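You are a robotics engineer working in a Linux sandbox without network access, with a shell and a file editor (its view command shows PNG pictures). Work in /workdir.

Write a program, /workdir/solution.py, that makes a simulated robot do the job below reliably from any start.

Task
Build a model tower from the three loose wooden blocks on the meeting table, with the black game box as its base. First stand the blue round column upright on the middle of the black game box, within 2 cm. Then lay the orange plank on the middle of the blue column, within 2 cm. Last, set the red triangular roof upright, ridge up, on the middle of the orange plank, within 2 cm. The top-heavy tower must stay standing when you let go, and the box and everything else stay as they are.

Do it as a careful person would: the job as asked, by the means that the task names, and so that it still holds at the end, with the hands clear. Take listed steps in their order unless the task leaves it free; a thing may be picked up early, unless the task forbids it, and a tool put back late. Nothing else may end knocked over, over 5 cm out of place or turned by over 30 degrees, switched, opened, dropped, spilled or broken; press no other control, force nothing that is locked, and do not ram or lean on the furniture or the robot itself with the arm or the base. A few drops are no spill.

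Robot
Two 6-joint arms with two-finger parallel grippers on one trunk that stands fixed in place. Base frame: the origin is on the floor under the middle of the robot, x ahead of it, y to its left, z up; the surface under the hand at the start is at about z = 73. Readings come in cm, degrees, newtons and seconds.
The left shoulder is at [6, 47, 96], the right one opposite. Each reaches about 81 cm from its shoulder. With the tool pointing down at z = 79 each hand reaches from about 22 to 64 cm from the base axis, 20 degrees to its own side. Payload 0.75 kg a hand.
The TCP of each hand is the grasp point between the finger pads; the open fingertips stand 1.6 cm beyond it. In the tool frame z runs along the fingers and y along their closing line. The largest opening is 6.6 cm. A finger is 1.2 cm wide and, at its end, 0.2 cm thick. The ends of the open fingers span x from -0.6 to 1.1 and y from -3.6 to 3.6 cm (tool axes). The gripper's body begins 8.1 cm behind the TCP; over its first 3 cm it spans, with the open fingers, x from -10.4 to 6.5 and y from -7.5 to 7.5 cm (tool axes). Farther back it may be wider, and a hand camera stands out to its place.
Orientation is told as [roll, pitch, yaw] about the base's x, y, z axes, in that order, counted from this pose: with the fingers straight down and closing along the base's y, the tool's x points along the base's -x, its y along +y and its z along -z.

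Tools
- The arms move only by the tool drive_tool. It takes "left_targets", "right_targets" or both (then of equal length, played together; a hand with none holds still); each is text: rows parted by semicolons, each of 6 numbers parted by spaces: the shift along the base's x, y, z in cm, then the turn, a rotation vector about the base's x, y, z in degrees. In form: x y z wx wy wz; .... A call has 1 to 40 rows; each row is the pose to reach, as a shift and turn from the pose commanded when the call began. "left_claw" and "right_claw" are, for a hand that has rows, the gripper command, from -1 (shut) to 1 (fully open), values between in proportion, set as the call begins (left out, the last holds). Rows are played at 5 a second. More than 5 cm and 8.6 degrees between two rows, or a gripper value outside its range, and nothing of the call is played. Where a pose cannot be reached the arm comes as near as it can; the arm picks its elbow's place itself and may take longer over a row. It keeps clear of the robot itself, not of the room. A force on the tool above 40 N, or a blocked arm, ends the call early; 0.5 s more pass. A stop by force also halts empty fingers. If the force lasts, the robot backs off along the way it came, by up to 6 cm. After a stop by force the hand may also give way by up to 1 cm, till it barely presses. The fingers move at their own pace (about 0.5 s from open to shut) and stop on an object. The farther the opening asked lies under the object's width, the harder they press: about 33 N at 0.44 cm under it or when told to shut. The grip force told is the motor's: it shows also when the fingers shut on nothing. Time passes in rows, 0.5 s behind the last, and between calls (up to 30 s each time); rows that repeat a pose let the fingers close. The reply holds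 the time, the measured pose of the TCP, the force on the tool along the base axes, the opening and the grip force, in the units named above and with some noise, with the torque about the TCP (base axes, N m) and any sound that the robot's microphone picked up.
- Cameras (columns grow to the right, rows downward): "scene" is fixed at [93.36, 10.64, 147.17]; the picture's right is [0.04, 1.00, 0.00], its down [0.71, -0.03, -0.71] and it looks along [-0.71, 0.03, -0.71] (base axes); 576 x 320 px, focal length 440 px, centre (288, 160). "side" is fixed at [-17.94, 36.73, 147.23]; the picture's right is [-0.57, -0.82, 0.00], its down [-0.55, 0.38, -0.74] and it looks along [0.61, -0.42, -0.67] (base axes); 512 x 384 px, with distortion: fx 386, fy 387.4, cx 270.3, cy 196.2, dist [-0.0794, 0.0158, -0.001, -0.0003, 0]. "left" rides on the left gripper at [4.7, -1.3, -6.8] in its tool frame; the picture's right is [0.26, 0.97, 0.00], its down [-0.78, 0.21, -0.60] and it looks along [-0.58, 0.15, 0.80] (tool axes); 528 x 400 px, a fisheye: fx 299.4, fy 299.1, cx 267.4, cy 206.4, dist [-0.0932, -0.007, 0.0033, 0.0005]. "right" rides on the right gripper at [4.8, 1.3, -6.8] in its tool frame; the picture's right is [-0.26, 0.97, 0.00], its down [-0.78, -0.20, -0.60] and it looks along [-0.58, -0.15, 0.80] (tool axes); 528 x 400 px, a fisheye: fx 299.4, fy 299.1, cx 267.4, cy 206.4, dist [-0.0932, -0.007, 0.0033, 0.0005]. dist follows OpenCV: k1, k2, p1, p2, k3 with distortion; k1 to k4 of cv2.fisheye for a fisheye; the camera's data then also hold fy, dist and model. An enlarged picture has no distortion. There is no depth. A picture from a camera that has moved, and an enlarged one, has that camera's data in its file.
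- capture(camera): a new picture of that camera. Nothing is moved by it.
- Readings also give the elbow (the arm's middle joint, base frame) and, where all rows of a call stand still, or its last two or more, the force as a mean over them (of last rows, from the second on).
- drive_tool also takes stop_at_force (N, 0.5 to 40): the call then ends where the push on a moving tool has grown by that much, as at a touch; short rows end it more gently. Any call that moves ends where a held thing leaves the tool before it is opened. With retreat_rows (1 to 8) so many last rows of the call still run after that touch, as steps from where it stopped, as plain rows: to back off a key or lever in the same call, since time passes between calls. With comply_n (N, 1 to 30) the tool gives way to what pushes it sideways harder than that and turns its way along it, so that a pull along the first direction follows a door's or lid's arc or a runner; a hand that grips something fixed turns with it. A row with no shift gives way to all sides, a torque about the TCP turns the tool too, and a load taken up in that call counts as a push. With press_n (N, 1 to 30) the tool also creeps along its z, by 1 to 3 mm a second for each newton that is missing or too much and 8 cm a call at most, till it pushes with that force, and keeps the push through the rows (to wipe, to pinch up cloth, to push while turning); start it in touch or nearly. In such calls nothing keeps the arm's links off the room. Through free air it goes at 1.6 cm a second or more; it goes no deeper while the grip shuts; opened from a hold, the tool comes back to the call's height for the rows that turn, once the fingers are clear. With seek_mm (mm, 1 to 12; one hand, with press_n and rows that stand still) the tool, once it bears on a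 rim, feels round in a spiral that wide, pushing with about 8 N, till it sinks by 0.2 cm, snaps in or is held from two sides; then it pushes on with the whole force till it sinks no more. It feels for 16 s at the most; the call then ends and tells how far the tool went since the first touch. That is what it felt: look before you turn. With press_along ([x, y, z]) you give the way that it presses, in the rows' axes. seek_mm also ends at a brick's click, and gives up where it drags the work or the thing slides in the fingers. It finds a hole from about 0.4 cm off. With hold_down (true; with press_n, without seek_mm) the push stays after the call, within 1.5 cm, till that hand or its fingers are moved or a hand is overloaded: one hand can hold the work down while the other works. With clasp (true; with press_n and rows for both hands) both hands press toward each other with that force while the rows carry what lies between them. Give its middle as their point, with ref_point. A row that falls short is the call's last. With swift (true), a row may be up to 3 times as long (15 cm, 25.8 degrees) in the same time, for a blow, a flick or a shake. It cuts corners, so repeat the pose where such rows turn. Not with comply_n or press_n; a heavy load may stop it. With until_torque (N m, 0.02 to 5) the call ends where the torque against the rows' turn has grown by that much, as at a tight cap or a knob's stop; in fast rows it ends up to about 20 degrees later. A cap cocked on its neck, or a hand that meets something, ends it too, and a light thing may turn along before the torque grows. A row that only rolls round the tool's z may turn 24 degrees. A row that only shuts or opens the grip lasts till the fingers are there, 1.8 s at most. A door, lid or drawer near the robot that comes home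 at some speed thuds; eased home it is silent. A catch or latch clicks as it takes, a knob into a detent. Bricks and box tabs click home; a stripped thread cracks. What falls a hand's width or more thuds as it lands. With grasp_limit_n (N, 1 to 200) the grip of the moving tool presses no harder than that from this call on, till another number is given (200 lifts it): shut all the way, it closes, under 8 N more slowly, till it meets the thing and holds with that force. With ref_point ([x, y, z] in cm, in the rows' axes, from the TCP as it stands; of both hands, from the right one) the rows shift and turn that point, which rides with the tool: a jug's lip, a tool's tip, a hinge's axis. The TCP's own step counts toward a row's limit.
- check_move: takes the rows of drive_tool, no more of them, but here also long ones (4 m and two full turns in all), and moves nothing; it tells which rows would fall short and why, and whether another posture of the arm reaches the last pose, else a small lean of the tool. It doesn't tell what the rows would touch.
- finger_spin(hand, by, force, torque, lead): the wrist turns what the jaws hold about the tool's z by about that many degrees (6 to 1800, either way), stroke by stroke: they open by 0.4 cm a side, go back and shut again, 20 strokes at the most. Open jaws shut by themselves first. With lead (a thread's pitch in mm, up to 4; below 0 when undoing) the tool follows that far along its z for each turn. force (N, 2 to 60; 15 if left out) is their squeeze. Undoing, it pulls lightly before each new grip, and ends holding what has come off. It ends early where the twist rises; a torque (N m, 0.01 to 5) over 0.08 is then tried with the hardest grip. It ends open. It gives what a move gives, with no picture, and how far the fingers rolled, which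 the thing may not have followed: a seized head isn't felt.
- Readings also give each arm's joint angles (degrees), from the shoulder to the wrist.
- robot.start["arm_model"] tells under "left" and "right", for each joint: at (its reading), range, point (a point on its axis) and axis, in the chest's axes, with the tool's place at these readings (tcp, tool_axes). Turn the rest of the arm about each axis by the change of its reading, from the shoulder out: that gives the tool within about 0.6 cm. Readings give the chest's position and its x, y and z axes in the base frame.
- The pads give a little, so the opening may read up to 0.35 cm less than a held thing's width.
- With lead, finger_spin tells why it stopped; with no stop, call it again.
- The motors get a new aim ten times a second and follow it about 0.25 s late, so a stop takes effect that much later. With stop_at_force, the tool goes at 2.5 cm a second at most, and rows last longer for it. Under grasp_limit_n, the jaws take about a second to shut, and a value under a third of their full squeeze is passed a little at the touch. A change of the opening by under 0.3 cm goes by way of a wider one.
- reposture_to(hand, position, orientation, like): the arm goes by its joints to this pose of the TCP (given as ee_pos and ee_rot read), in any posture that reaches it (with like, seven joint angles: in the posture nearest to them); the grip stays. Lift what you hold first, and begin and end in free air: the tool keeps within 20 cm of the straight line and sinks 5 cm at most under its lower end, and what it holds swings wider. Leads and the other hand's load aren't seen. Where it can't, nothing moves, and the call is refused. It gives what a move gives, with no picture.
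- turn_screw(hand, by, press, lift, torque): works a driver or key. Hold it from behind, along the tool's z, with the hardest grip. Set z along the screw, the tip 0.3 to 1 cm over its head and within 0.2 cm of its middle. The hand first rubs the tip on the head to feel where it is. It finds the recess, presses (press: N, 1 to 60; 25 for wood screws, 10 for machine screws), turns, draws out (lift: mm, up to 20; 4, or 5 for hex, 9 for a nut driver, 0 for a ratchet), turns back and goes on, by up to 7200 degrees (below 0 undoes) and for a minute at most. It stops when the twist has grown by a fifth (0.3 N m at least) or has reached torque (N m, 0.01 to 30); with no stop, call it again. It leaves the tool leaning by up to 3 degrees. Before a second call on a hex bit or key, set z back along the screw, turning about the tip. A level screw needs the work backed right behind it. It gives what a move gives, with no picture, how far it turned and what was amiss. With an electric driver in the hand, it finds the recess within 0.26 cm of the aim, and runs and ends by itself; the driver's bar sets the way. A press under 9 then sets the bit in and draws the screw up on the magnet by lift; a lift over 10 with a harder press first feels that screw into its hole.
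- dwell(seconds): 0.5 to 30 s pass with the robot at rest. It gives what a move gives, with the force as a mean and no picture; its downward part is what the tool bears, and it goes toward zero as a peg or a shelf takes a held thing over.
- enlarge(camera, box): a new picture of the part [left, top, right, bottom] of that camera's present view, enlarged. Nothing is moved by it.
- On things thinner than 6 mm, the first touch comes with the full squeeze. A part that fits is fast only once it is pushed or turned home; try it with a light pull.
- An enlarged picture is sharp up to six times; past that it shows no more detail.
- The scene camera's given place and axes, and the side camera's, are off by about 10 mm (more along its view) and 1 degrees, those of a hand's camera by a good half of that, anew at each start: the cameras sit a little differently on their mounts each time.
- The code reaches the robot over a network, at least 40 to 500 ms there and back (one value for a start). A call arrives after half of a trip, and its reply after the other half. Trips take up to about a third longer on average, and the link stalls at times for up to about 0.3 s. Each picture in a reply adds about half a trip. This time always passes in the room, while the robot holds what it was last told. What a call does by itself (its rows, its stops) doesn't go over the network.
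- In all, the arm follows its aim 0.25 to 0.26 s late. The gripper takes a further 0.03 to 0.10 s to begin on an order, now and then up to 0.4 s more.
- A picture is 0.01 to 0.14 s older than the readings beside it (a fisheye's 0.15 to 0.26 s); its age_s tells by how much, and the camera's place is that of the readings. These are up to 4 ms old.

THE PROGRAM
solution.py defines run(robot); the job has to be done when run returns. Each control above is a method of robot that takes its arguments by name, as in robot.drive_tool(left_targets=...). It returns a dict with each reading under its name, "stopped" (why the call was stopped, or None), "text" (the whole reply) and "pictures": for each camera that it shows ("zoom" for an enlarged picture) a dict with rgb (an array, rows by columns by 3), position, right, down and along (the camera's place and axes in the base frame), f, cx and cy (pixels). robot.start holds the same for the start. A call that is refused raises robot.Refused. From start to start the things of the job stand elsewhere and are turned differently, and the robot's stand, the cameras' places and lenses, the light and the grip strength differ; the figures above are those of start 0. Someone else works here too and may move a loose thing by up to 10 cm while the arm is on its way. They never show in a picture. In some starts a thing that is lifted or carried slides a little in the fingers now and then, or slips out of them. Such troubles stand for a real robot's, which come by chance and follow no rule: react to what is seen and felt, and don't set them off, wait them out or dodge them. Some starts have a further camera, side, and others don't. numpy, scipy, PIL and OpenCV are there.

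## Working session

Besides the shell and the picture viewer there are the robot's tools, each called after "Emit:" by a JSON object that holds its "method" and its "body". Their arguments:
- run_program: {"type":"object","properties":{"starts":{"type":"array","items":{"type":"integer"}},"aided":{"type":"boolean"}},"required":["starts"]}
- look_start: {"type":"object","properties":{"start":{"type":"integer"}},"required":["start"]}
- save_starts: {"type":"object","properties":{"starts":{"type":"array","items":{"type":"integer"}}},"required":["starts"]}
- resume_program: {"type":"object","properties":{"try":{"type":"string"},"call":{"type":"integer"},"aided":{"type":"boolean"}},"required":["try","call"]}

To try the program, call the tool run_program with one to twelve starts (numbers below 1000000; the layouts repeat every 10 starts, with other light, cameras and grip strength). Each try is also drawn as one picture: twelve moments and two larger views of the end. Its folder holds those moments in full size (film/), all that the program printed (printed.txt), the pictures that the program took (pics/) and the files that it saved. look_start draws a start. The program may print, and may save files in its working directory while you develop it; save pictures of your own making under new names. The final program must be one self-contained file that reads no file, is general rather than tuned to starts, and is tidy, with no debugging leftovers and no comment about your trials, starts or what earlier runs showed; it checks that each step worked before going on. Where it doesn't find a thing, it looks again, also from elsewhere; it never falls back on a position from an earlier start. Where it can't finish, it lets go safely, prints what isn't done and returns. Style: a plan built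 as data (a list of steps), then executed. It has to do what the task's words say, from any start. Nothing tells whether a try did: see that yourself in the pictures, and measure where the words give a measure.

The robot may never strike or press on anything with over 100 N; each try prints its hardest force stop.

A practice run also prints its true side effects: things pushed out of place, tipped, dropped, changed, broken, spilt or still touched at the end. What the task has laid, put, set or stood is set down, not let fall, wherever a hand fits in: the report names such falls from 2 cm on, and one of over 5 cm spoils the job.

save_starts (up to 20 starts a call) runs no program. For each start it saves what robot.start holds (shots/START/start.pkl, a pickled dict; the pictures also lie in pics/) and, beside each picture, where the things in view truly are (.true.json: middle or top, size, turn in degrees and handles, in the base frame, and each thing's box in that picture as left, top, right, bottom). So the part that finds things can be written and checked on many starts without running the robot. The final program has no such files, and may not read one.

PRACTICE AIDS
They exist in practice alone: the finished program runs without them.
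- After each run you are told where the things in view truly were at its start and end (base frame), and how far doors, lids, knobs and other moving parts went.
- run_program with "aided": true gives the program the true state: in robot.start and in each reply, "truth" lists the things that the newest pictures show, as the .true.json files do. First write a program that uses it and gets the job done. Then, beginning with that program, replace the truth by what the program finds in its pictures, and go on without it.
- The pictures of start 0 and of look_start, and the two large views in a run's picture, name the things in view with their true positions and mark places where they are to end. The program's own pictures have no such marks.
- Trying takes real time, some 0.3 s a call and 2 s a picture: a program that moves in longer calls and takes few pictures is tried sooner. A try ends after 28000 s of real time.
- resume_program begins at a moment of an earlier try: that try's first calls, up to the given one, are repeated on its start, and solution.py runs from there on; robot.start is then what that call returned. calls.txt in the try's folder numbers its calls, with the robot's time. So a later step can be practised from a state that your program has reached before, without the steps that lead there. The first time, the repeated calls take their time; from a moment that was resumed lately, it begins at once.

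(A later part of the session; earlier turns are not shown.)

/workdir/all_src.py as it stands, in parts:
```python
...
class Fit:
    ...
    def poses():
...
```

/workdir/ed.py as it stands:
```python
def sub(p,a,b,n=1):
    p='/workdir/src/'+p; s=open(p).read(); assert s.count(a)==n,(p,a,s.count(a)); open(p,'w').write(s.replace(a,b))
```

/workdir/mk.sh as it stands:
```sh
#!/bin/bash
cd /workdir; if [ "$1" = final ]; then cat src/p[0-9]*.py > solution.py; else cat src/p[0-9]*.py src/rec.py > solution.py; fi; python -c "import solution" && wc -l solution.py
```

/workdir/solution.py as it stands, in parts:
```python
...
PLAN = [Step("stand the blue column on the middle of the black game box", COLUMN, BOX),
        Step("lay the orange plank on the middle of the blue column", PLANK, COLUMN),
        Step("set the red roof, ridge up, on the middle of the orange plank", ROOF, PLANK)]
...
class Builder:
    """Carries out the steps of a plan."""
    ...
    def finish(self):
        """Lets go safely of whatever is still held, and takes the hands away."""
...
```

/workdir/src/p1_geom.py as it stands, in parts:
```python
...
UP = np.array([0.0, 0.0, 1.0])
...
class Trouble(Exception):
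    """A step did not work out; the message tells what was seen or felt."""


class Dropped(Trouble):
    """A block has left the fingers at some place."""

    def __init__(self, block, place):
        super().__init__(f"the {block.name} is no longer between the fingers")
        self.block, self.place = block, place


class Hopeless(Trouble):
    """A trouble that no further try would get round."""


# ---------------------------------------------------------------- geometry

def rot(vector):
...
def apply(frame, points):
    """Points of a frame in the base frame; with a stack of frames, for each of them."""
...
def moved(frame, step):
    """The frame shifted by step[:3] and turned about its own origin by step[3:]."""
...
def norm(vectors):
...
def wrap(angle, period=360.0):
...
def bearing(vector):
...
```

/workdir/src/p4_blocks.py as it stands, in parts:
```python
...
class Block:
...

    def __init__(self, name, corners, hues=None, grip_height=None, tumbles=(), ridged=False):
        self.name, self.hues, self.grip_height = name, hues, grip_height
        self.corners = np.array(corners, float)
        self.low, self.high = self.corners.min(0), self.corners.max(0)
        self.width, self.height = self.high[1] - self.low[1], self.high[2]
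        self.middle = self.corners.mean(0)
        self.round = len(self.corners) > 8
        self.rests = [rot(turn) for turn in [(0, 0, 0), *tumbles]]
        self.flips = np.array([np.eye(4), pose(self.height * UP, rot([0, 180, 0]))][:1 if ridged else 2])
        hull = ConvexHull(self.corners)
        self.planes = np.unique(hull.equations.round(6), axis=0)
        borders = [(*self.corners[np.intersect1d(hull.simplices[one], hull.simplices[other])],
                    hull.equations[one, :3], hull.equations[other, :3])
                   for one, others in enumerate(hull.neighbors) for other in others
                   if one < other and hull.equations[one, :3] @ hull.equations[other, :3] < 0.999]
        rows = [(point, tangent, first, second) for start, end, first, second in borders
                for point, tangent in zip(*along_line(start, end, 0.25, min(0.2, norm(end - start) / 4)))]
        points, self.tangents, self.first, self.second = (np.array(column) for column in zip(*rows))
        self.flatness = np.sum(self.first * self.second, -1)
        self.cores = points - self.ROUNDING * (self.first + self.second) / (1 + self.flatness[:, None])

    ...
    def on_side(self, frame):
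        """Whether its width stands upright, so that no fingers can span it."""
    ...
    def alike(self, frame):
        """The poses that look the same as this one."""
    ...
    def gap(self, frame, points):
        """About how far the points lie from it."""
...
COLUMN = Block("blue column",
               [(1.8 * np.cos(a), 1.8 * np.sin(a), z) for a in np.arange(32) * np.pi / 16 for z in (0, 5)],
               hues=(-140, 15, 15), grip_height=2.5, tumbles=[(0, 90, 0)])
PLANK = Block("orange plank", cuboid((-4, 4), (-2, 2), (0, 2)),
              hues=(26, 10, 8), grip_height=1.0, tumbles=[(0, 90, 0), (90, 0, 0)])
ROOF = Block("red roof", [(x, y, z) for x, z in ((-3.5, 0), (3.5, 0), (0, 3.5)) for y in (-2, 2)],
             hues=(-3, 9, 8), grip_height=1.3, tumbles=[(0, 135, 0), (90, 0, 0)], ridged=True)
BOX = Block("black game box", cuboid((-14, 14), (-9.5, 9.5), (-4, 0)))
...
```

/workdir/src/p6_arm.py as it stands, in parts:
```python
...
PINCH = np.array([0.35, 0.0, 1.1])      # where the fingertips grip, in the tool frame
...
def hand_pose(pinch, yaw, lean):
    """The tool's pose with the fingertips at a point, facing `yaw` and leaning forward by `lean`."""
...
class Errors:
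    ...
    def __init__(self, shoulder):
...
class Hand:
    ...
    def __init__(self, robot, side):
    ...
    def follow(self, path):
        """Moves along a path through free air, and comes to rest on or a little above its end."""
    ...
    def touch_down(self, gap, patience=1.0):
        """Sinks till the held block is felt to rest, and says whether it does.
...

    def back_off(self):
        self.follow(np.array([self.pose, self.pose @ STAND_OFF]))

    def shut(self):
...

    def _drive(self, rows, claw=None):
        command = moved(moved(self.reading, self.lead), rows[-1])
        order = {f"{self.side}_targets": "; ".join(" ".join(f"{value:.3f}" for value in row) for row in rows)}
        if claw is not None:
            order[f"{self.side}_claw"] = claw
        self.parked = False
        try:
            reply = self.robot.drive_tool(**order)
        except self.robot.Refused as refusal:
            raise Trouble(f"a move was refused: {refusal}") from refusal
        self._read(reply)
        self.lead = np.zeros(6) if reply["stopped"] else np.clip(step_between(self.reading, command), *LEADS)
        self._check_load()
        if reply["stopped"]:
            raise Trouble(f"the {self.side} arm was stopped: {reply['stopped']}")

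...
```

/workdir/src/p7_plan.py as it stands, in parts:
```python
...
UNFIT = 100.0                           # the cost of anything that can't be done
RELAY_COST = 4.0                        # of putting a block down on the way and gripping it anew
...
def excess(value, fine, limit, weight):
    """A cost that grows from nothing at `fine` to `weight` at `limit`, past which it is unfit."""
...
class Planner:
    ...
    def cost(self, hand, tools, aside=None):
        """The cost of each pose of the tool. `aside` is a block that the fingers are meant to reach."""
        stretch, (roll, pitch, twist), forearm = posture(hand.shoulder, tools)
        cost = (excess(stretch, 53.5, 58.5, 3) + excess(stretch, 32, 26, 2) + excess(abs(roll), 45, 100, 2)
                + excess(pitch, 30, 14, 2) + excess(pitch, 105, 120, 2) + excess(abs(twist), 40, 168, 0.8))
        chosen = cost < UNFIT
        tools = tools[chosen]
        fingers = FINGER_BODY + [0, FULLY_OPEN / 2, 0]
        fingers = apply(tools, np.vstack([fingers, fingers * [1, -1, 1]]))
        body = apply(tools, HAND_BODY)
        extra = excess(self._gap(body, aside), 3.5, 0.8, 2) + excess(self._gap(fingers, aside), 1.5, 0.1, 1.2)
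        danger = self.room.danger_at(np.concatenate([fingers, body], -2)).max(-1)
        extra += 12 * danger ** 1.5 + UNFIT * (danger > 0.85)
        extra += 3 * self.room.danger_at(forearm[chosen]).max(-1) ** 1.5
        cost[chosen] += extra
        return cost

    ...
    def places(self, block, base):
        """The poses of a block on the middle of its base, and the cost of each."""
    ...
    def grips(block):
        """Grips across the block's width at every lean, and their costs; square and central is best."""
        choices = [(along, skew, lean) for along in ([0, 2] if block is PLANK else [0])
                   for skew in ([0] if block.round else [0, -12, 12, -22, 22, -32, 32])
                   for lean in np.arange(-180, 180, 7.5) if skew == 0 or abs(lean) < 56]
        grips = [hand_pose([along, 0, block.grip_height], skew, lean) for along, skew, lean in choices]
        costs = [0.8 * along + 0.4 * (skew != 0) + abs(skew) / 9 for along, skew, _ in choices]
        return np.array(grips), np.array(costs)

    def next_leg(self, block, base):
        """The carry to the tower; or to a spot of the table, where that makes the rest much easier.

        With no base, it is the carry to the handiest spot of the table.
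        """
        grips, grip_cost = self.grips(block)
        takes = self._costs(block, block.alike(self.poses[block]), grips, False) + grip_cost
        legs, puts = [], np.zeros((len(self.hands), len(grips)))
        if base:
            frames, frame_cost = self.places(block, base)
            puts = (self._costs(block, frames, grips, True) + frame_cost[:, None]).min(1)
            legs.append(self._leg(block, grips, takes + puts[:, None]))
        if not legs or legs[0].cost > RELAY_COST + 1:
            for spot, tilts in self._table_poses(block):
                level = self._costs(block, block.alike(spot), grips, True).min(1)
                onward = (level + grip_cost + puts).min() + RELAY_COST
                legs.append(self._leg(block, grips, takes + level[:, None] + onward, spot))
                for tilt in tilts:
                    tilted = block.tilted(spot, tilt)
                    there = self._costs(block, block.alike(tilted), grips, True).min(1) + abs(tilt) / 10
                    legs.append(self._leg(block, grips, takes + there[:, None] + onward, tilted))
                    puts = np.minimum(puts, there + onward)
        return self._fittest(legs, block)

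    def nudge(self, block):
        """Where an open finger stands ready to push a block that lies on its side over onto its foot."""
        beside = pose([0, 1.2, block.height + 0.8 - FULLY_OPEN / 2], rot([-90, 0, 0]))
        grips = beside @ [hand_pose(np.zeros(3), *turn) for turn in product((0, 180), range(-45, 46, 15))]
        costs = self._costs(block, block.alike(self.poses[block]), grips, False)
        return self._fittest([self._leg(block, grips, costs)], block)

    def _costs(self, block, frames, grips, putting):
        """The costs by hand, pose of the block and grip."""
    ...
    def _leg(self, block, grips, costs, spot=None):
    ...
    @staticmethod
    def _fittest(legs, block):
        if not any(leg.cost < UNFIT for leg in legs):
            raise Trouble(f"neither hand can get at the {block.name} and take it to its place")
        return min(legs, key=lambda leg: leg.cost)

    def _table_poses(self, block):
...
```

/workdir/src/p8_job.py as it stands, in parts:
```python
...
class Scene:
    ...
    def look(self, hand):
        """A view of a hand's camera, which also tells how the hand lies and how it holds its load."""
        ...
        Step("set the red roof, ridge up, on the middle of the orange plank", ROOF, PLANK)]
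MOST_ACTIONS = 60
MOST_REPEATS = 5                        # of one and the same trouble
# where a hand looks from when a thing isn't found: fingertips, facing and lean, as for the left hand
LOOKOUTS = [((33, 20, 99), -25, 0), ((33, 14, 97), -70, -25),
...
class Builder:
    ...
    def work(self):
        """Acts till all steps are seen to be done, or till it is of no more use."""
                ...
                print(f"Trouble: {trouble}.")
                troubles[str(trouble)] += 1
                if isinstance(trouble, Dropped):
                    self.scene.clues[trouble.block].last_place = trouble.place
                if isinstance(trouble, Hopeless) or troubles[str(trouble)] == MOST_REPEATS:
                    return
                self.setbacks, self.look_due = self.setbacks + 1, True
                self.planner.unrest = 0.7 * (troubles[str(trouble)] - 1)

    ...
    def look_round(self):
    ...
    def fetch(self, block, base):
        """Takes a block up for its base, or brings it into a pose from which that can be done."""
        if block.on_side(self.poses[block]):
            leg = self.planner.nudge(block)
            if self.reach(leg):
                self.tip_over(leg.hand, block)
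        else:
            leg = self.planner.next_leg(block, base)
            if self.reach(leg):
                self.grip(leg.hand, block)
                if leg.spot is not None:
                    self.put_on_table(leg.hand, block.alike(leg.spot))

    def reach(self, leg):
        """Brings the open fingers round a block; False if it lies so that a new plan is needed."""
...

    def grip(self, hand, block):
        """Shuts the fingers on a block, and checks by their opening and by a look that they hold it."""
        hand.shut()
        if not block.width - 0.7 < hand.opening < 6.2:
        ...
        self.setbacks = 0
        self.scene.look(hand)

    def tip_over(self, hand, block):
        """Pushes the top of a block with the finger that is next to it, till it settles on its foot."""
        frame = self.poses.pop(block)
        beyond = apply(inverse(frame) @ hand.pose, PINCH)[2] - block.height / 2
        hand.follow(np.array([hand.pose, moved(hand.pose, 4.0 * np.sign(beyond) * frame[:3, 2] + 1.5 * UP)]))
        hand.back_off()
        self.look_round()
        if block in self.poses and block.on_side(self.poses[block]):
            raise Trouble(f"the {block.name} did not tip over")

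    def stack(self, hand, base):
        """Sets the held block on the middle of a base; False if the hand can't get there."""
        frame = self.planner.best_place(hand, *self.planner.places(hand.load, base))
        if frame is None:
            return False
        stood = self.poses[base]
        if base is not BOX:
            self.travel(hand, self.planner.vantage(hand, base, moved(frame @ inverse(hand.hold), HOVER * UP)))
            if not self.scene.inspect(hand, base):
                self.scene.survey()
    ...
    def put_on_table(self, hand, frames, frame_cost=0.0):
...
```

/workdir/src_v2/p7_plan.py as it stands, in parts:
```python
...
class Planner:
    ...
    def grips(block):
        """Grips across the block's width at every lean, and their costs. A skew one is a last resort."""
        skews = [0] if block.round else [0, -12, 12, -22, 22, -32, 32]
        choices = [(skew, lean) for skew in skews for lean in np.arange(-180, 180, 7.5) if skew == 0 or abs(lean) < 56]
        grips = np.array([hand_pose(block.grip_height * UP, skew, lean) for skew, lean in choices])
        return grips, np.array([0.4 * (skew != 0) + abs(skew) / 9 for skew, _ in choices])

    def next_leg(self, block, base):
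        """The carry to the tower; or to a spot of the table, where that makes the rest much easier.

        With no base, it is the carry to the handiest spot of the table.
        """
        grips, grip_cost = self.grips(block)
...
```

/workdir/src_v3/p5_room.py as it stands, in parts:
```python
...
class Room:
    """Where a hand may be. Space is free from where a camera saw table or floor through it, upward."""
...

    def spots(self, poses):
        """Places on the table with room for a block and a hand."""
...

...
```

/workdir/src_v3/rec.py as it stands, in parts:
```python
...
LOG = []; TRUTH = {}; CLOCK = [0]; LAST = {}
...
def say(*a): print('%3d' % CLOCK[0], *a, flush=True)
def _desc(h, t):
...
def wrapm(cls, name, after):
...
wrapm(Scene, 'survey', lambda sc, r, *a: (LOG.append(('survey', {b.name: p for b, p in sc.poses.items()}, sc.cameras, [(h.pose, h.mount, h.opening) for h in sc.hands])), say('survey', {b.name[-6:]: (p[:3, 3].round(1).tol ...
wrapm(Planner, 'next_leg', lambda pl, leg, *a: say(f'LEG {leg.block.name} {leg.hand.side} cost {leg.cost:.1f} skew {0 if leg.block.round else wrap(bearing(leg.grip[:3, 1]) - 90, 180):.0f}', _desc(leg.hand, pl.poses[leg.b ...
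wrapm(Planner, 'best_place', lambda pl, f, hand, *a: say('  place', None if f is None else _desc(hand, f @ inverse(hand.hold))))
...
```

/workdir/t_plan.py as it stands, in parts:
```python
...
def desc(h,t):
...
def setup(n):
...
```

```bash
cd /workdir && python - <<'E'
from ed import sub
# blocks: where they may be gripped
sub('p4_blocks.py','''    def __init__(self, name, corners, hues=None, grip_height=None, tumbles=(), ridged=False):
        self.name, self.hues, self.grip_height = name, hues, grip_height
''','''    def __init__(self, name, corners, hues=None, pinches=(), tumbles=(), ridged=False):
        self.name, self.hues = name, hues
        self.pinches = pinches          # where it can be gripped: how far from its middle, and how high
''')
sub('p4_blocks.py','grip_height=2.5','pinches=[(0, 2.5)]')
sub('p4_blocks.py','hues=(26, 10, 8), grip_height=1.0, tumbles=[(0, 90, 0), (90, 0, 0)])','hues=(26, 10, 8), pinches=[(0, 1.0), (2, 1.0), (3, 1.0)], tumbles=[(0, 90, 0), (90, 0, 0)])')
sub('p4_blocks.py','hues=(-3, 9, 8), grip_height=1.3, tumbles=[(0, 135, 0), (90, 0, 0)], ridged=True)','hues=(-3, 9, 8), pinches=[(0, 1.3), (1.8, 0.9)], tumbles=[(0, 135, 0), (90, 0, 0)], ridged=True)')
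sub('p7_plan.py','''        choices = [(along, skew, lean) for along in ([0, 2] if block is PLANK else [0])
                   for skew in ([0] if block.round else [0, -12, 12, -22, 22, -32, 32])
                   for lean in np.arange(-180, 180, 7.5) if skew == 0 or abs(lean) < 56]
        grips = [hand_pose([along, 0, block.grip_height], skew, lean) for along, skew, lean in choices]
        costs = [0.8 * along + 0.4 * (skew != 0) + abs(skew) / 9 for along, skew, _ in choices]
        return np.array(grips), np.array(costs)
''','''        skews = [0] if block.round else [0, -12, 12, -22, 22, -32, 32]
        grips, costs = [], []
        for (along, height), skew, lean in product(block.pinches, skews, np.arange(-180, 180, 7.5)):
            if skew == 0 or abs(lean) < 56:
                slant = np.sin(np.radians(2 * lean))        # leaning fingers need more room
                pinch = [along, 0.6 * slant * np.sin(np.radians(skew)), height + 0.2 * abs(slant)]
                grips.append(hand_pose(pinch, skew, lean))
                costs.append(0.8 * along + 0.4 * (skew != 0) + abs(skew) / 9)
        return np.array(grips), np.array(costs)
''')
sub('p7_plan.py','''        cost = (excess(stretch, 53.5, 58.5, 3) + excess(stretch, 32, 26, 2) + excess(abs(roll), 45, 100, 2)
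                + excess(pitch, 30, 14, 2) + excess(pitch, 105, 120, 2) + excess(abs(twist), 40, 168, 0.8))
''','''        cost = (excess(stretch, 53.5, 59.5, 4.3) + excess(stretch, 58.3, 59.5, 6) + excess(stretch, 32, 26, 2)
                + excess(abs(roll), 45, 100, 2) + excess(pitch, 30, 14, 2) + excess(pitch, 105, 120, 2)
                + excess(abs(twist), 40, 168, 0.8))
''')
sub('p7_plan.py','''            puts = (self._costs(block, frames, grips, True) + frame_cost[:, None]).min(1)
''','''            puts = (self._costs(block, frames, grips, True) + frame_cost[:, None]).min(1)
            puts += 1.5 * abs(apply(grips, PINCH)[:, 0])
''')
sub('p7_plan.py','''        return self._fittest(legs, block)

    def nudge''','''        return self._fittest(legs)

    def slide(self, block):
        """Where shut fingers stand ready over a flat block to slide it to a spot with a better grip."""
        frame, (grips, grip_cost) = self.poses[block], self.grips(block)
        if block is not PLANK or abs(frame[2, 2]) < 0.9:
            return None
        choices = list(product((0, 2.5), range(0, 360, 15), (0, 25, 40, 53)))
        touches = np.array([hand_pose([along, 0, block.height + 1.5], *turn) for along, *turn in choices])
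        before = self._costs(block, block.alike(frame), touches, False) + [0.5 * each[0] for each in choices]
        legs = []
        for length, heading in product((5, 10), range(0, 360, 30)):
            way = np.array([moved(frame, rot(heading * UP)[:, 0] * cm) for cm in range(1, length + 1)])
            gaps = [other.gap(there, apply(way, block.cores)).min(-1)
                    for other, there in self.poses.items() if other is not block]
            if np.min(gaps) < 1 or not self.room.on_table(apply(way[-1], block.corners)).all():
                continue
            after = self._costs(block, block.alike(way[-1]), touches, False)
            onward = (self._costs(block, block.alike(way[-1]), grips, False) + grip_cost).min()
            onward += RELAY_COST + excess(np.min(gaps, 0).mean(), 4, 1, 3)
            legs.append(self._leg(block, touches, np.maximum(before, after) + onward, way[-1]))
        return self._fittest(legs)

    def nudge''')
sub('p7_plan.py','return self._fittest([self._leg(block, grips, costs)], block)','return self._fittest([self._leg(block, grips, costs)])')
sub('p7_plan.py','''    def _fittest(legs, block):
        if not any(leg.cost < UNFIT for leg in legs):
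            raise Trouble(f"neither hand can get at the {block.name} and take it to its place")
        return min(legs, key=lambda leg: leg.cost)
''','''    def _fittest(legs):
        return min((leg for leg in legs if leg.cost < UNFIT), key=lambda leg: leg.cost, default=None)
''')
sub('p5_room.py','''    def spots(self, poses):''','''    def on_table(self, points):
        return map_coordinates(self.wood, ((points - self.LOW) / self.CELL)[:, :2].T, order=0)

    def spots(self, poses):''')
sub('p8_job.py','''        if block.on_side(self.poses[block]):
            leg = self.planner.nudge(block)
            if self.reach(leg):
                self.tip_over(leg.hand, block)
        else:
            leg = self.planner.next_leg(block, base)
            if self.reach(leg):
                self.grip(leg.hand, block)
                if leg.spot is not None:
                    self.put_on_table(leg.hand, block.alike(leg.spot))
''','''        if block.on_side(self.poses[block]):
            leg, deed = self.planner.nudge(block), self.tip_over
        else:
            leg, deed = self.planner.next_leg(block, base), self.carry
        if leg is None or leg.cost > AWKWARD:
            if slide := self.planner.slide(block):
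                leg, deed = slide, self.slide
        if leg is None:
            raise Trouble(f"neither hand can get at the {block.name} and take it to its place")
        if self.reach(leg):
            deed(leg)
''')
sub('p8_job.py','''    def grip(self, hand, block):
        """Shuts the fingers on a block, and checks by their opening and by a look that they hold it."""
        hand.shut()''','''    def carry(self, leg):
        """Grips a block, checks by the opening and by a look that it is held, and takes it to its spot."""
        hand, block = leg.hand, leg.block
        hand.shut()''')
sub('p8_job.py','''        self.scene.look(hand)

    def tip_over(self, hand, block):
        """Pushes the top of a block with the finger that is next to it, till it settles on its foot."""
        frame''','''        self.scene.look(hand)
        if leg.spot is not None:
            self.put_on_table(hand, block.alike(leg.spot))

    def slide(self, leg):
        """Slides a block over the table with a light push of the fingertips on its top."""
        hand, block = leg.hand, leg.block
        start = self.poses[block][:3, 3]
        hand.shut()
        if hand.touch_down(0.8):
            hand.wipe((leg.spot[:3, 3] - start) * [1, 1, 0])
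        hand.follow(np.array([hand.pose, moved(hand.pose, HOVER * UP)]))
        self.poses[block] = leg.spot
        self.look_round()
        if block in self.poses and norm((self.poses[block][:3, 3] - start)[:2]) < 2:
            raise Trouble(f"the {block.name} did not slide along")

    def tip_over(self, leg):
        """Pushes the top of a block with the finger that is next to it, till it settles on its foot."""
        hand, block = leg.hand, leg.block
        frame''')
sub('p7_plan.py','''HOVER = ''','''AWKWARD = 16.0                          # the cost beyond which a block is rather slid nearer first
HOVER = ''')
sub('p6_arm.py','''    def back_off(self):''','''    def wipe(self, shift):
        """Moves sideways while it pushes down lightly."""
        shares = np.clip(np.arange(-3, 24) / 22, 0, 1)
        self._drive(np.outer(shares, np.r_[shift, 0, 0, 0]), press_n=4, press_along=[0, 0, -1])
        self.lead = np.zeros(6)

    def back_off(self):''')
sub('p6_arm.py','''    def _drive(self, rows, claw=None):''','''    def _drive(self, rows, claw=None, **order):''')
sub('p6_arm.py','''        order = {f"{self.side}_targets": "; ".join(" ".join(f"{value:.3f}" for value in row) for row in rows)}
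''','''        order[f"{self.side}_targets"] = "; ".join(" ".join(f"{value:.3f}" for value in row) for row in rows)
''')
sub('p8_job.py','''                troubles[str(trouble)] += 1
                if isinstance(trouble, Dropped):
                    self.scene.clues[trouble.block].last_place = trouble.place
                if isinstance(trouble, Hopeless) or troubles[str(trouble)] == MOST_REPEATS:
''','''                troubles[str(trouble)] += 1
                if isinstance(trouble, Dropped):
                    self.scene.clues[trouble.block].last_place = trouble.place
                if troubles[str(trouble)] == trouble.most_repeats:
''')
sub('p8_job.py','''MOST_REPEATS = 5                        # of one and the same trouble
''','')
sub('p8_job.py','MOST_ACTIONS = 60','MOST_ACTIONS = 100')
sub('p8_job.py','self.planner.unrest = 0.7 * (troubles[str(trouble)] - 1)','self.planner.unrest = 3.0 * (troubles[str(trouble)] - 1) / trouble.most_repeats')
sub('p1_geom.py','''    """A step did not work out; the message tells what was seen or felt."""
''','''    """A step did not work out; the message tells what was seen or felt."""

    most_repeats = 5                    # how often the same may happen before the job is given up
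''')
sub('p1_geom.py','''    """A block has left the fingers at some place."""
''','''    """A block has left the fingers at some place."""

    most_repeats = 12
''')
sub('p1_geom.py','''    """A trouble that no further try would get round."""
''','''    """A trouble that no further try would get round."""

    most_repeats = 1
''')
# dev side
sub('rec.py',"wrapm(Planner, 'next_leg', lambda pl, leg, *a: say(f'LEG {leg.block.name} {leg.hand.side} cost {leg.cost:.1f} skew {0 if leg.block.round else wrap(bearing(leg.grip[:3, 1]) - 90, 180):.0f}', _desc(leg.hand, pl.poses[leg.block] @ leg.grip), '' if leg.spot is None else f'RELAY {leg.spot[:2, 3]}'))",
"for _k in ('next_leg', 'slide', 'nudge'): wrapm(Planner, _k, lambda pl, leg, *a, k=_k: say('LEG', k, 'None') if leg is None else say(f'LEG {k} {leg.block.name} {leg.hand.side} cost {leg.cost:.1f} along {abs(apply(leg.grip, PINCH)[0]):.0f} skew {0 if leg.block.round else wrap(bearing(leg.grip[:3, 1]) - 90, 180):.0f}', _desc(leg.hand, pl.poses[leg.block] @ leg.grip), '' if leg.spot is None else f'RELAY {leg.spot[:2, 3]}'))\nwrapm(Hand, 'wipe', lambda h, r, s: say('   wiped', s, apply(h.pose, PINCH), LOG[-1][3]['text'].replace(chr(10), ' ')[:330]))")
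E
cat > t_mc.py <<'E'
from t_plan import *
steps=((COLUMN,BOX),(PLANK,COLUMN),(ROOF,PLANK))
def cases(n,i,N=40):
    b,base=steps[i]; rng=np.random.default_rng(n*3+i)
    pl,P=setup(n)
    for b2,base2 in steps[:i]: P[b2]=pl.places(b2,base2)[0][0]
    f0=P[b]
    for k in range(N):
        r,a=rng.uniform(5,10),rng.uniform(0,6.283); f=moved(f0,[r*np.cos(a),r*np.sin(a),0,0,0,rng.uniform(-12,12)])
        pts=apply(f,b.cores)
        if any(o.gap(g,pts).min()<0.7 for o,g in P.items() if o is not b): continue
        c=np.round((f[:2,3]-Room.LOW[:2])/Room.CELL).astype(int)
        if not pl.room.wood[tuple(c)] and norm(f[:2,3]-f0[:2,3])>6: continue
        P[b]=f; yield pl,P,b,base,f
if __name__=='__main__':
  for n in map(int,sys.argv[1:]):
    for i in (1,2):
        bad=[]; cs=[]
        for pl,P,b,base,f in cases(n,i):
            grips,gc=pl.grips(b); c=(pl._costs(b,b.alike(f),grips,False)+gc).min(); cs.append(c)
            if c>=9:
                h=min(pl.hands,key=lambda h:norm(f[:3,3]-h.shoulder)); d=(f[:3,3]-h.shoulder)[:2]
                t=time.time(); leg=pl.next_leg(b,base); t1=time.time()-t; s=pl.slide(b)
                bad.append(f'   ({f[0,3]:.0f},{f[1,3]:.0f}) d{norm(d):.0f} a{wrap(bearing(f[:3,0])-bearing(d),180):.0f} g{BOX.gap(P[BOX],apply(f,b.cores)).min():.0f} take {c:.0f} leg {leg and round(leg.cost,1)} t{t1:.0f}'+(f' slide {s.cost:.1f} {(s.spot-f)[:2,3]} along {abs(apply(s.grip,PINCH)[0]):.0f} {desc(s.hand,f@s.grip)}' if s else ''))
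        print(n,steps[i][0].name[-6:],f'{sum(c>=100 for c in cs)}/{len(cs)}',*bad,sep='\n' if bad else ' ',flush=True)
E
export OMP_NUM_THREADS=1; (python t_mc.py 0 1 2 3 8 > a.txt & python t_mc.py 4 5 6 7 9 > b.txt; wait); cat a.txt b.txt
```

```text
0  plank 0/23
0
d roof
1/30
   (17,-13) d36 a-18 g15 take 101 leg None t4
1  plank 0/35
1
d roof
3/34
   (18,-12) d37 a-19 g11 take 101 leg None t6
   (18,-13) d36 a-33 g12 take 104 leg None t7
   (18,-9) d40 a-25 g11 take 103 leg None t7
2
 plank
2/36
   (61,9) d67 a89 g9 take 123 leg None t9 slide 12.7 [0. 5.] along 0 yaw -6 lean 40 d 56.0 q [ 39.  36. -61.]
   (62,13) d66 a85 g13 take 10 leg 13.2 t10 slide 7.2 [-5.    8.66] along 0 yaw 9 lean 40 d 56.3 q [ 43.  45. -75.]
   (59,7) d66 a87 g6 take 15 leg 23.2 t10 slide 11.6 [0. 5.] along 0 yaw -55 lean 40 d 53.8 q [-34.  25.  49.]
   (60,8) d66 a80 g8 take 10 leg 15.3 t11 slide 11.8 [5.   8.66] along 0 yaw -16 lean 40 d 54.2 q [ 35.  27. -51.]
   (63,10) d68 a89 g11 take 247 leg None t11 slide 11.8 [ 0. 10.] along 0 yaw -3 lean 40 d 56.9 q [ 37.  39. -60.]
2 d roof 0/24
3
 plank
3/33
   (64,12) d68 a75 g3 take 17 leg 21.9 t9 slide 11.5 [0. 5.] along 0 yaw -46 lean 40 d 55.3 q [-27.  27.  38.]
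   (64,10) d69 a74 g1 take 218 leg None t9 slide 13.1 [0. 5.] along 0 yaw -48 lean 40 d 56.1 q [-26.  29.  38.]
   (64,12) d68 a84 g3 take 219 leg None t9 slide 13.3 [0. 5.] along 0 yaw -52 lean 40 d 55.6 q [-34.  31.  50.]
   (68,18) d69 a78 g11 take 17 leg 18.3 t8 slide 10.2 [-5.    8.66] along 2 yaw -7 lean 40 d 56.0 q [ 32.  31. -47.]
   (66,13) d69 a74 g5 take 118 leg None t10 slide 11.8 [-2.5   4.33] along 0 yaw -16 lean 40 d 56.6 q [ 23.  29. -33.]
   (63,14) d66 a75 g4 take 10 leg 13.9 t8 slide 12.2 [2.5  4.33] along 0 yaw -16 lean 40 d 53.3 q [ 32.  23. -44.]
3
d roof
3/36
   (16,-6) d42 a-39 g11 take 105 leg None t6
   (18,-9) d40 a-17 g12 take 101 leg None t7
   (16,-10) d38 a-21 g14 take 103 leg None t6
8
 plank
8/36
   (73,-15) d74 a-32 g13 take 50 leg 51.7 t9 slide 10.6 [-5.   -8.66] along 2 yaw 53 lean 53 d 58.0 q [ 57.  32. -74.]
   (74,-15) d75 a-33 g14 take 57 leg 58.5 t9 slide 13.7 [-5.   -8.66] along 2 yaw 53 lean 53 d 58.9 q [ 52.  34. -69.]
   (65,-10) d70 a-34 g4 take 12 leg 17.9 t10 slide 9.3 [  0. -10.] along 0 yaw 58 lean 53 d 55.9 q [ 66.  29. -84.]
   (76,-14) d77 a-35 g15 take 123 leg None t11 slide 56.2 [-5.   -8.66] along 2 yaw 35 lean 53 d 59.2 q [ 27.  21. -32.]
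   (76,-13) d78 a-22 g15 take 117 leg None t11
   (64,-6) d71 a-43 g2 take 109 leg None t11
   (73,-9) d76 a-39 g11 take 121 leg None t10 slide 70.5 [-5.  0.] along 2 yaw 50 lean 53 d 59.4 q [ 43.  29. -55.]
   (64,-9) d69 a-24 g2 take 15 leg 17.9 t11
   (66,-9) d71 a-42 g4 take 13 leg 16.7 t9 slide 10.4 [  0. -10.] along 0 yaw 35 lean 40 d 57.9 q [ 4. 30. -7.]
   (69,-7) d75 a-28 g7 take 110 leg None t10 slide 30.1 [-4.33 -2.5 ] along 0 yaw 49 lean 53 d 59.4 q [ 40.  27. -51.]
   (65,-9) d70 a-26 g3 take 51 leg 54.4 t9 slide 63.9 [5. 0.] along 2 yaw 37 lean 40 d 54.9 q [ 7. 22. -9.]
   (73,-12) d75 a-17 g12 take 109 leg None t10 slide 14.4 [-5.   -8.66] along 2 yaw 56 lean 53 d 59.1 q [ 52.  35. -69.]
   (73,-8) d78 a-37 g11 take 222 leg None t10
   (73,-7) d78 a-29 g10 take 116 leg None t9
   (76,-19) d75 a-19 g16 take 16 leg 21.3 t9 slide 11.3 [-8.66 -5.  ] along 2 yaw 48 lean 53 d 58.5 q [ 54.  32. -71.]
8
d roof
3/30
   (16,-21) d28 a-73 g13 take 105 leg None t7
   (16,-17) d32 a-83 g14 take 106 leg None t6
   (17,-26) d24 a-67 g10 take 103 leg None t6
4
 plank
0/40
   (74,-18) d74 a-21 g20 take 12 leg 17.0 t6 slide 11.2 [-8.66  5.  ] along 2 yaw 2 lean 53 d 57.4 q [-57.  27.  72.]
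4
d roof
4/23
   (17,-24) d26 a-51 g11 take 104 leg None t4
   (16,-18) d30 a-80 g12 take 107 leg None t3
   (15,-18) d30 a-74 g13 take 106 leg None t3
   (15,-20) d28 a-80 g13 take 106 leg None t3
5
 plank
0/35
   (62,12) d66 a87 g11 take 14 leg 16.1 t4 slide 10.2 [-2.5   4.33] along 0 yaw -4 lean 40 d 54.7 q [ 41.  33. -63.]
   (58,8) d64 a82 g5 take 10 leg 10.9 t5 slide 9.8 [0. 5.] along 0 yaw -30 lean 25 d 55.9 q [  5.  42. -11.]
5
d roof
6/37
   (17,-21) d29 a-17 g18 take 101 leg None t4
   (17,-18) d31 a-36 g16 take 103 leg None t4
   (17,-19) d30 a-31 g17 take 103 leg None t4
   (16,-14) d34 a-34 g15 take 104 leg None t4
   (16,-15) d33 a-25 g15 take 103 leg None t4
   (16,-17) d32 a-26 g16 take 103 leg None t4
6
 plank
9/36
   (70,15) d72 a64 g12 take 17 leg 18.8 t5 slide 17.9 [-4.33 -2.5 ] along 0 yaw -7 lean 53 d 56.8 q [ 58.  23. -72.]
   (73,14) d74 a68 g13 take 269 leg None t4 slide 21.1 [-4.33  2.5 ] along 3 yaw -48 lean 53 d 58.4 q [-50.  27.  63.]
   (71,14) d73 a59 g12 take 119 leg None t4 slide 16.9 [-5.  0.] along 2 yaw -28 lean 40 d 58.5 q [ 1. 32. -2.]
   (64,13) d68 a73 g6 take 12 leg 16.0 t4 slide 18.4 [4.33 2.5 ] along 0 yaw -33 lean 40 d 54.5 q [-5. 21.  7.]
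   (68,12) d71 a81 g9 take 287 leg None t3 slide 24.1 [0. 5.] along 0 yaw -23 lean 40 d 58.1 q [  9.  31. -13.]
   (66,13) d69 a64 g8 take 9 leg 10.3 t4 slide 9.0 [-5.    8.66] along 2 yaw -10 lean 40 d 55.9 q [ 32.  31. -48.]
   (72,19) d71 a68 g15 take 122 leg None t4
   (72,15) d73 a63 g13 take 124 leg None t3 slide 16.5 [-5.  0.] along 0 yaw -9 lean 53 d 57.8 q [ 51.  24. -62.]
   (69,17) d70 a80 g12 take 233 leg None t4 slide 10.0 [-8.66  5.  ] along 0 yaw -5 lean 40 d 57.3 q [ 29.  34. -44.]
   (70,12) d73 a83 g10 take 300 leg None t4
   (72,21) d71 a55 g17 take 10 leg 11.1 t4 slide 19.0 [-5.   -8.66] along 0 yaw 3 lean 53 d 56.6 q [ 63.  28. -80.]
   (69,17) d70 a76 g13 take 222 leg None t4 slide 10.7 [-8.66  5.  ] along 2 yaw -9 lean 40 d 57.0 q [ 27.  32. -41.]
   (68,13) d71 a78 g9 take 240 leg None t4
6 d roof 0/27
7  plank 0/31
7
d roof
10/30
   (16,-9) d39 a-39 g20 take 104 leg None t7
   (18,-7) d42 a-19 g18 take 103 leg None t7
   (16,-1) d47 a-37 g18 take 105 leg None t6
   (14,-4) d44 a-29 g21 take 104 leg None t6
   (17,-7) d42 a-23 g19 take 103 leg None t6
   (15,-2) d46 a-27 g19 take 103 leg None t6
   (16,-1) d47 a-37 g18 take 104 leg None t6
   (17,-9) d40 a-36 g19 take 104 leg None t6
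   (18,-11) d38 a-22 g18 take 103 leg None t6
   (17,-7) d41 a-18 g19 take 103 leg None t6
9  plank 0/30
9
d roof
1/23
   (22,-30) d24 a7 g11 take 101 leg None t5
```

```bash
cd /workdir && cat > src/force_slide.py <<'E'

# ================================================================ practice: slide the plank first, then stop
def force(robot):
    b = Builder(robot, PLAN)
    for _ in range(3):
        try:
            if b.look_due: b.look_round()
            leg = b.planner.slide(PLANK)
            if leg and b.reach(leg): b.slide(leg)
        except Trouble as t:
            say('trouble', t); b.look_due = True
    b.finish()
_run = force
E
./mk.sh && cat src/force_slide.py >> solution.py
```

```text
1848 solution.py
```

Emit:
{"method": "run_program", "body": {"starts": [58,56], "aided": true}}

```text
start 58: the program ran to its end; ended at 222 s after 113 calls; force stops 0; side effects: none; picture: runs/011_start58/film.png
truly, at the start (base frame, cm): toy column middle [45.2, 5.9, 75.5], turned 13.0 degrees; game box middle [45.3, -14.7, 75.0], turned 72.0 degrees; toy plank middle [67.2, -14.5, 74.0], turned 180.0 degrees; toy roof middle [22.4, -20.9, 74.7], turned 180.0 degrees; game box middle [39.9, -56.8, 80.7], turned -81.0 degrees; game box middle [39.3, -54.3, 75.6], turned -77.0 degrees
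truly, at the end (base frame, cm): toy column middle [45.2, 5.9, 75.5], turned 13.0 degrees; game box middle [45.3, -14.7, 75.0], turned 72.0 degrees; toy plank middle [59.4, -34.1, 74.0], turned -131.0 degrees; toy roof middle [22.4, -20.9, 74.7], turned 180.0 degrees; game box middle [39.9, -56.8, 80.7], turned -81.0 degrees; game box middle [39.3, -54.3, 75.6], turned -77.0 degrees
 0.15 -0.44]
 62    look r lid  roll -0.2 off [-0.2 -0.4 -0. ] [-0.   1.2  0.2] sd 0.58 
 62      inspect orange plank True credit 0.90 shown 1.00 pinch [-0.01  0.05  3.46] err [ 0.19 -0.06 -0.  ] tilt 0.0/0
 63    shut 0.0
 68    touch_down True gap 0.80 moved [ 0.26  0.07 -0.27  0.29 -0.63  0.1 ]
 69    wiped [-8.79 -5.18  0.  ] [ 58.44 -29.38  75.88] clock: 143.2 left_ee_pos: [25.19, 36.85, 105.04] left_ee_rot: [-2.7, -3.8, -55.0] left_ft_force: [0.0, -1.2, -0.3] left_wrist_torque: [-0.04, 0.01, 0.01] left_grip_width: 6.59 left_gripper_force: 0.0 left_joint angles: [23.9, -28.3, 0.0, 118.9, 4.3, 87.6, -31.4] left_elbow: [-2.21, 50.6, 125.21] right_ee_pos: [58.5, -29.13, 77.0
 71   route r worst 0.0 top 101
 78 survey {'me box': ([44.8, -15.0, 77.0], 73, 0), 'd roof': ([21.8, -21.2, 73.0], 178, 0), ' plank': ([57.5, -30.0, 73.0], 51, 0), 'column': ([44.7, 5.6, 73.0], 0, 0)} cpu 56
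 78 LEG slide orange plank right cost 4.8 along 0 skew -60 [ 57.5 -30.   76.5] yaw -9 lean 25 d 46.7 q [-26.  31.  52.] RELAY [ 59.96 -34.33]
 78   route r worst 0.0 top 102
 81    look r lid 13/21 12/21 13/21. roll -0.5 off [-0.3 -0.4 -0. ] [ 0.2  1.6 -0. ] sd 0.62 
 81      inspect orange plank True credit 0.90 shown 1.00 pinch [-3.78  3.69 11.2 ] err [ 0.09  0.41 -0.  ] tilt 0.0/0
 89      eased, miss [0.06 0.01 0.03 0.11 0.18 0.19]
 91    look r lid  roll -0.5 off [-0.3 -0.4  0. ] [-0.1  1.3 -0.1] sd 0.60 
 91      inspect orange plank True credit 0.99 shown 1.00 pinch [ 0.2  -0.05  6.46] err [-0.03  0.25 -0.  ] tilt 0.0/0
 95      eased, miss [-0.04 -0.01  0.08 -0.25 -0.04 -0.34]
 97    look r lid  roll -0.6 off [-0.4 -0.4 -0. ] [-0.4  1.  -0.3] sd 0.56 
 97      inspect orange plank True credit 0.97 shown 1.00 pinch [-0.03 -0.04  3.29] err [-0.04  0.26 -0.  ] tilt 0.0/0
 98    shut 0.0
103    touch_down True gap 0.80 moved [ 0.24  0.06 -0.38  0.14 -0.65  0.3 ]
104    wiped [ 2.69 -4.42  0.  ] [ 59.65 -33.82  75.92] clock: 207.9 left_ee_pos: [25.18, 36.85, 105.06] left_ee_rot: [-2.7, -3.9, -55.0] left_ft_force: [-0.9, -0.1, -0.5] left_wrist_torque: [0.01, -0.04, 0.04] left_grip_width: 6.59 left_gripper_force: 0.1 left_joint angles: [23.9, -28.3, 0.0, 118.9, 4.3, 87.6, -31.4] left_elbow: [-2.21, 50.6, 125.21] right_ee_pos: [59.87, -33.41, 77
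106   route r worst 0.0 top 101
113 survey {'me box': ([44.8, -15.0, 77.0], 73, 0), 'd roof': ([21.8, -21.2, 73.0], 178, 0), ' plank': ([60.0, -34.3, 73.0], 51, 0), 'column': ([44.7, 5.6, 73.0], 0, 0)} cpu 59
113 cpu 59 extra pics None

start 56: the program ran to its end; ended at 253 s after 131 calls; force stops 0; side effects: none; picture: runs/011_start56/film.png
truly, at the start (base frame, cm): toy column middle [50.3, 21.8, 75.5], turned 86.0 degrees; game box middle [51.8, -3.8, 75.0], turned -56.0 degrees; toy plank middle [63.6, 18.2, 74.0], turned -135.0 degrees; toy roof middle [29.0, -17.8, 74.7], turned -135.0 degrees; torn carton front flap middle [61.8, 54.5, 96.6], turned to 100.0 degrees (shut 0.0, open 130.0)
truly, at the end (base frame, cm): toy column middle [50.3, 21.8, 75.5], turned 86.0 degrees; game box middle [51.8, -3.8, 75.0], turned -56.0 degrees; toy plank middle [63.2, 19.3, 74.0], turned -132.0 degrees; toy roof middle [29.0, -17.8, 74.7], turned -135.0 degrees; torn carton front flap middle [61.8, 54.5, 96.6], turned to 100.0 degrees (shut 0.0, open 130.0)
truly, parts that move: torn carton front flap turns from 0 (shut) to 130 (open) degrees: 100 at the start, 100 to 100 on the way, 100 at the end
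 [ 0.11 -0.04 -0.   -0.09 -0.42  0.05]
 76    wiped [-4.73  2.23  0.  ] [58.81 20.44 74.59] clock: 155.1 left_ee_pos: [59.12, 20.64, 75.1] left_ee_rot: [-0.7, -24.0, -24.8] left_ft_force: [2.6, 0.2, 5.5] left_wrist_torque: [0.26, 0.32, -0.07] left_grip_width: 0.0 left_gripper_force: 22.3 left_joint angles: [26.3, 49.8, 0.0, 75.7, 0.2, 30.4, 1.1] left_elbow: [30.02, 35.09, 110.81] right_ee_pos: [25.66, -38.48, 104.49] r
 78   route l worst 0.0 top 101
 85 survey {'me box': ([51.2, -3.6, 77.0], -55, 0), 'd roof': ([28.6, -17.9, 73.0], 46, 0), ' plank': ([62.1, 18.7, 73.0], 46, 0), 'column': ([49.7, 21.9, 73.0], 0, 0)} cpu 59
 85 trouble the orange plank did not slide along
 91 survey {'me box': ([51.2, -3.6, 77.0], -55, 0), 'd roof': ([28.6, -17.9, 73.0], 46, 0), ' plank': ([62.1, 18.7, 73.0], 46, 0), 'column': ([49.7, 21.9, 73.0], 0, 0)} cpu 61
 91 LEG slide orange plank left cost 6.1 along 0 skew -75 [62.1 18.7 76.5] yaw -29 lean 25 d 54.3 q [-2. 38.  3.] RELAY [57.76 21.15]
 91   route l worst 0.0 top 103
 94    look l lid 58/68 58/68 58/67. roll 2.4 off [-0.5 -0.2  0.5] [-1.1 -2.3  0.1] sd 0.53 
 94      inspect orange plank True credit 0.90 shown 1.00 pinch [-3.03  4.61 11.73] err [ 0.32 -0.02 -0.  ] tilt 0.0/0
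102      eased, miss [ 0.12  0.01  0.05  0.22  0.09 -0.1 ]
104    look l lid  roll 2.4 off [-0.6 -0.2  0.6] [-0.9 -2.6  0.2] sd 0.57 
104      inspect orange plank True credit 0.99 shown 1.00 pinch [-0.16  0.2   6.63] err [ 0.55 -0.04 -0.  ] tilt 0.0/0
111      eased, miss [ 0.05 -0.03  0.28  0.02 -0.08  0.18]
113    look l lid  roll 2.3 off [-0.6 -0.2  0.7] [-0.8 -2.5  0.2] sd 0.56 
113      inspect orange plank True credit 0.92 shown 1.00 pinch [-0.01  0.08  3.18] err [ 0.55 -0.16 -0.  ] tilt 0.0/0
114    shut 0.0
121    touch_down True gap 0.80 moved [ 0.52 -0.25 -0.34 -0.79 -1.64  0.1 ]
122    wiped [-5.4   1.51  0.  ] [58.18 21.12 73.89] clock: 238.2 left_ee_pos: [58.62, 21.44, 74.37] left_ee_rot: [-1.0, -23.3, -25.2] left_ft_force: [11.0, -3.3, 6.7] left_wrist_torque: [0.21, 0.39, -0.01] left_grip_width: 0.0 left_gripper_force: 25.3 left_joint angles: [25.6, 49.7, 0.0, 77.5, 1.7, 29.6, -1.2] left_elbow: [30.09, 35.4, 110.91] right_ee_pos: [25.66, -38.48, 104.5]
124   route l worst 0.0 top 101
131 survey {'me box': ([51.2, -3.6, 77.0], -55, 0), 'd roof': ([28.6, -17.9, 73.0], 46, 0), ' plank': ([62.8, 19.3, 73.0], 48, 0), 'column': ([49.7, 21.9, 73.0], 0, 0)} cpu 77
131 trouble the orange plank did not slide along
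131 cpu 77 extra pics None
```

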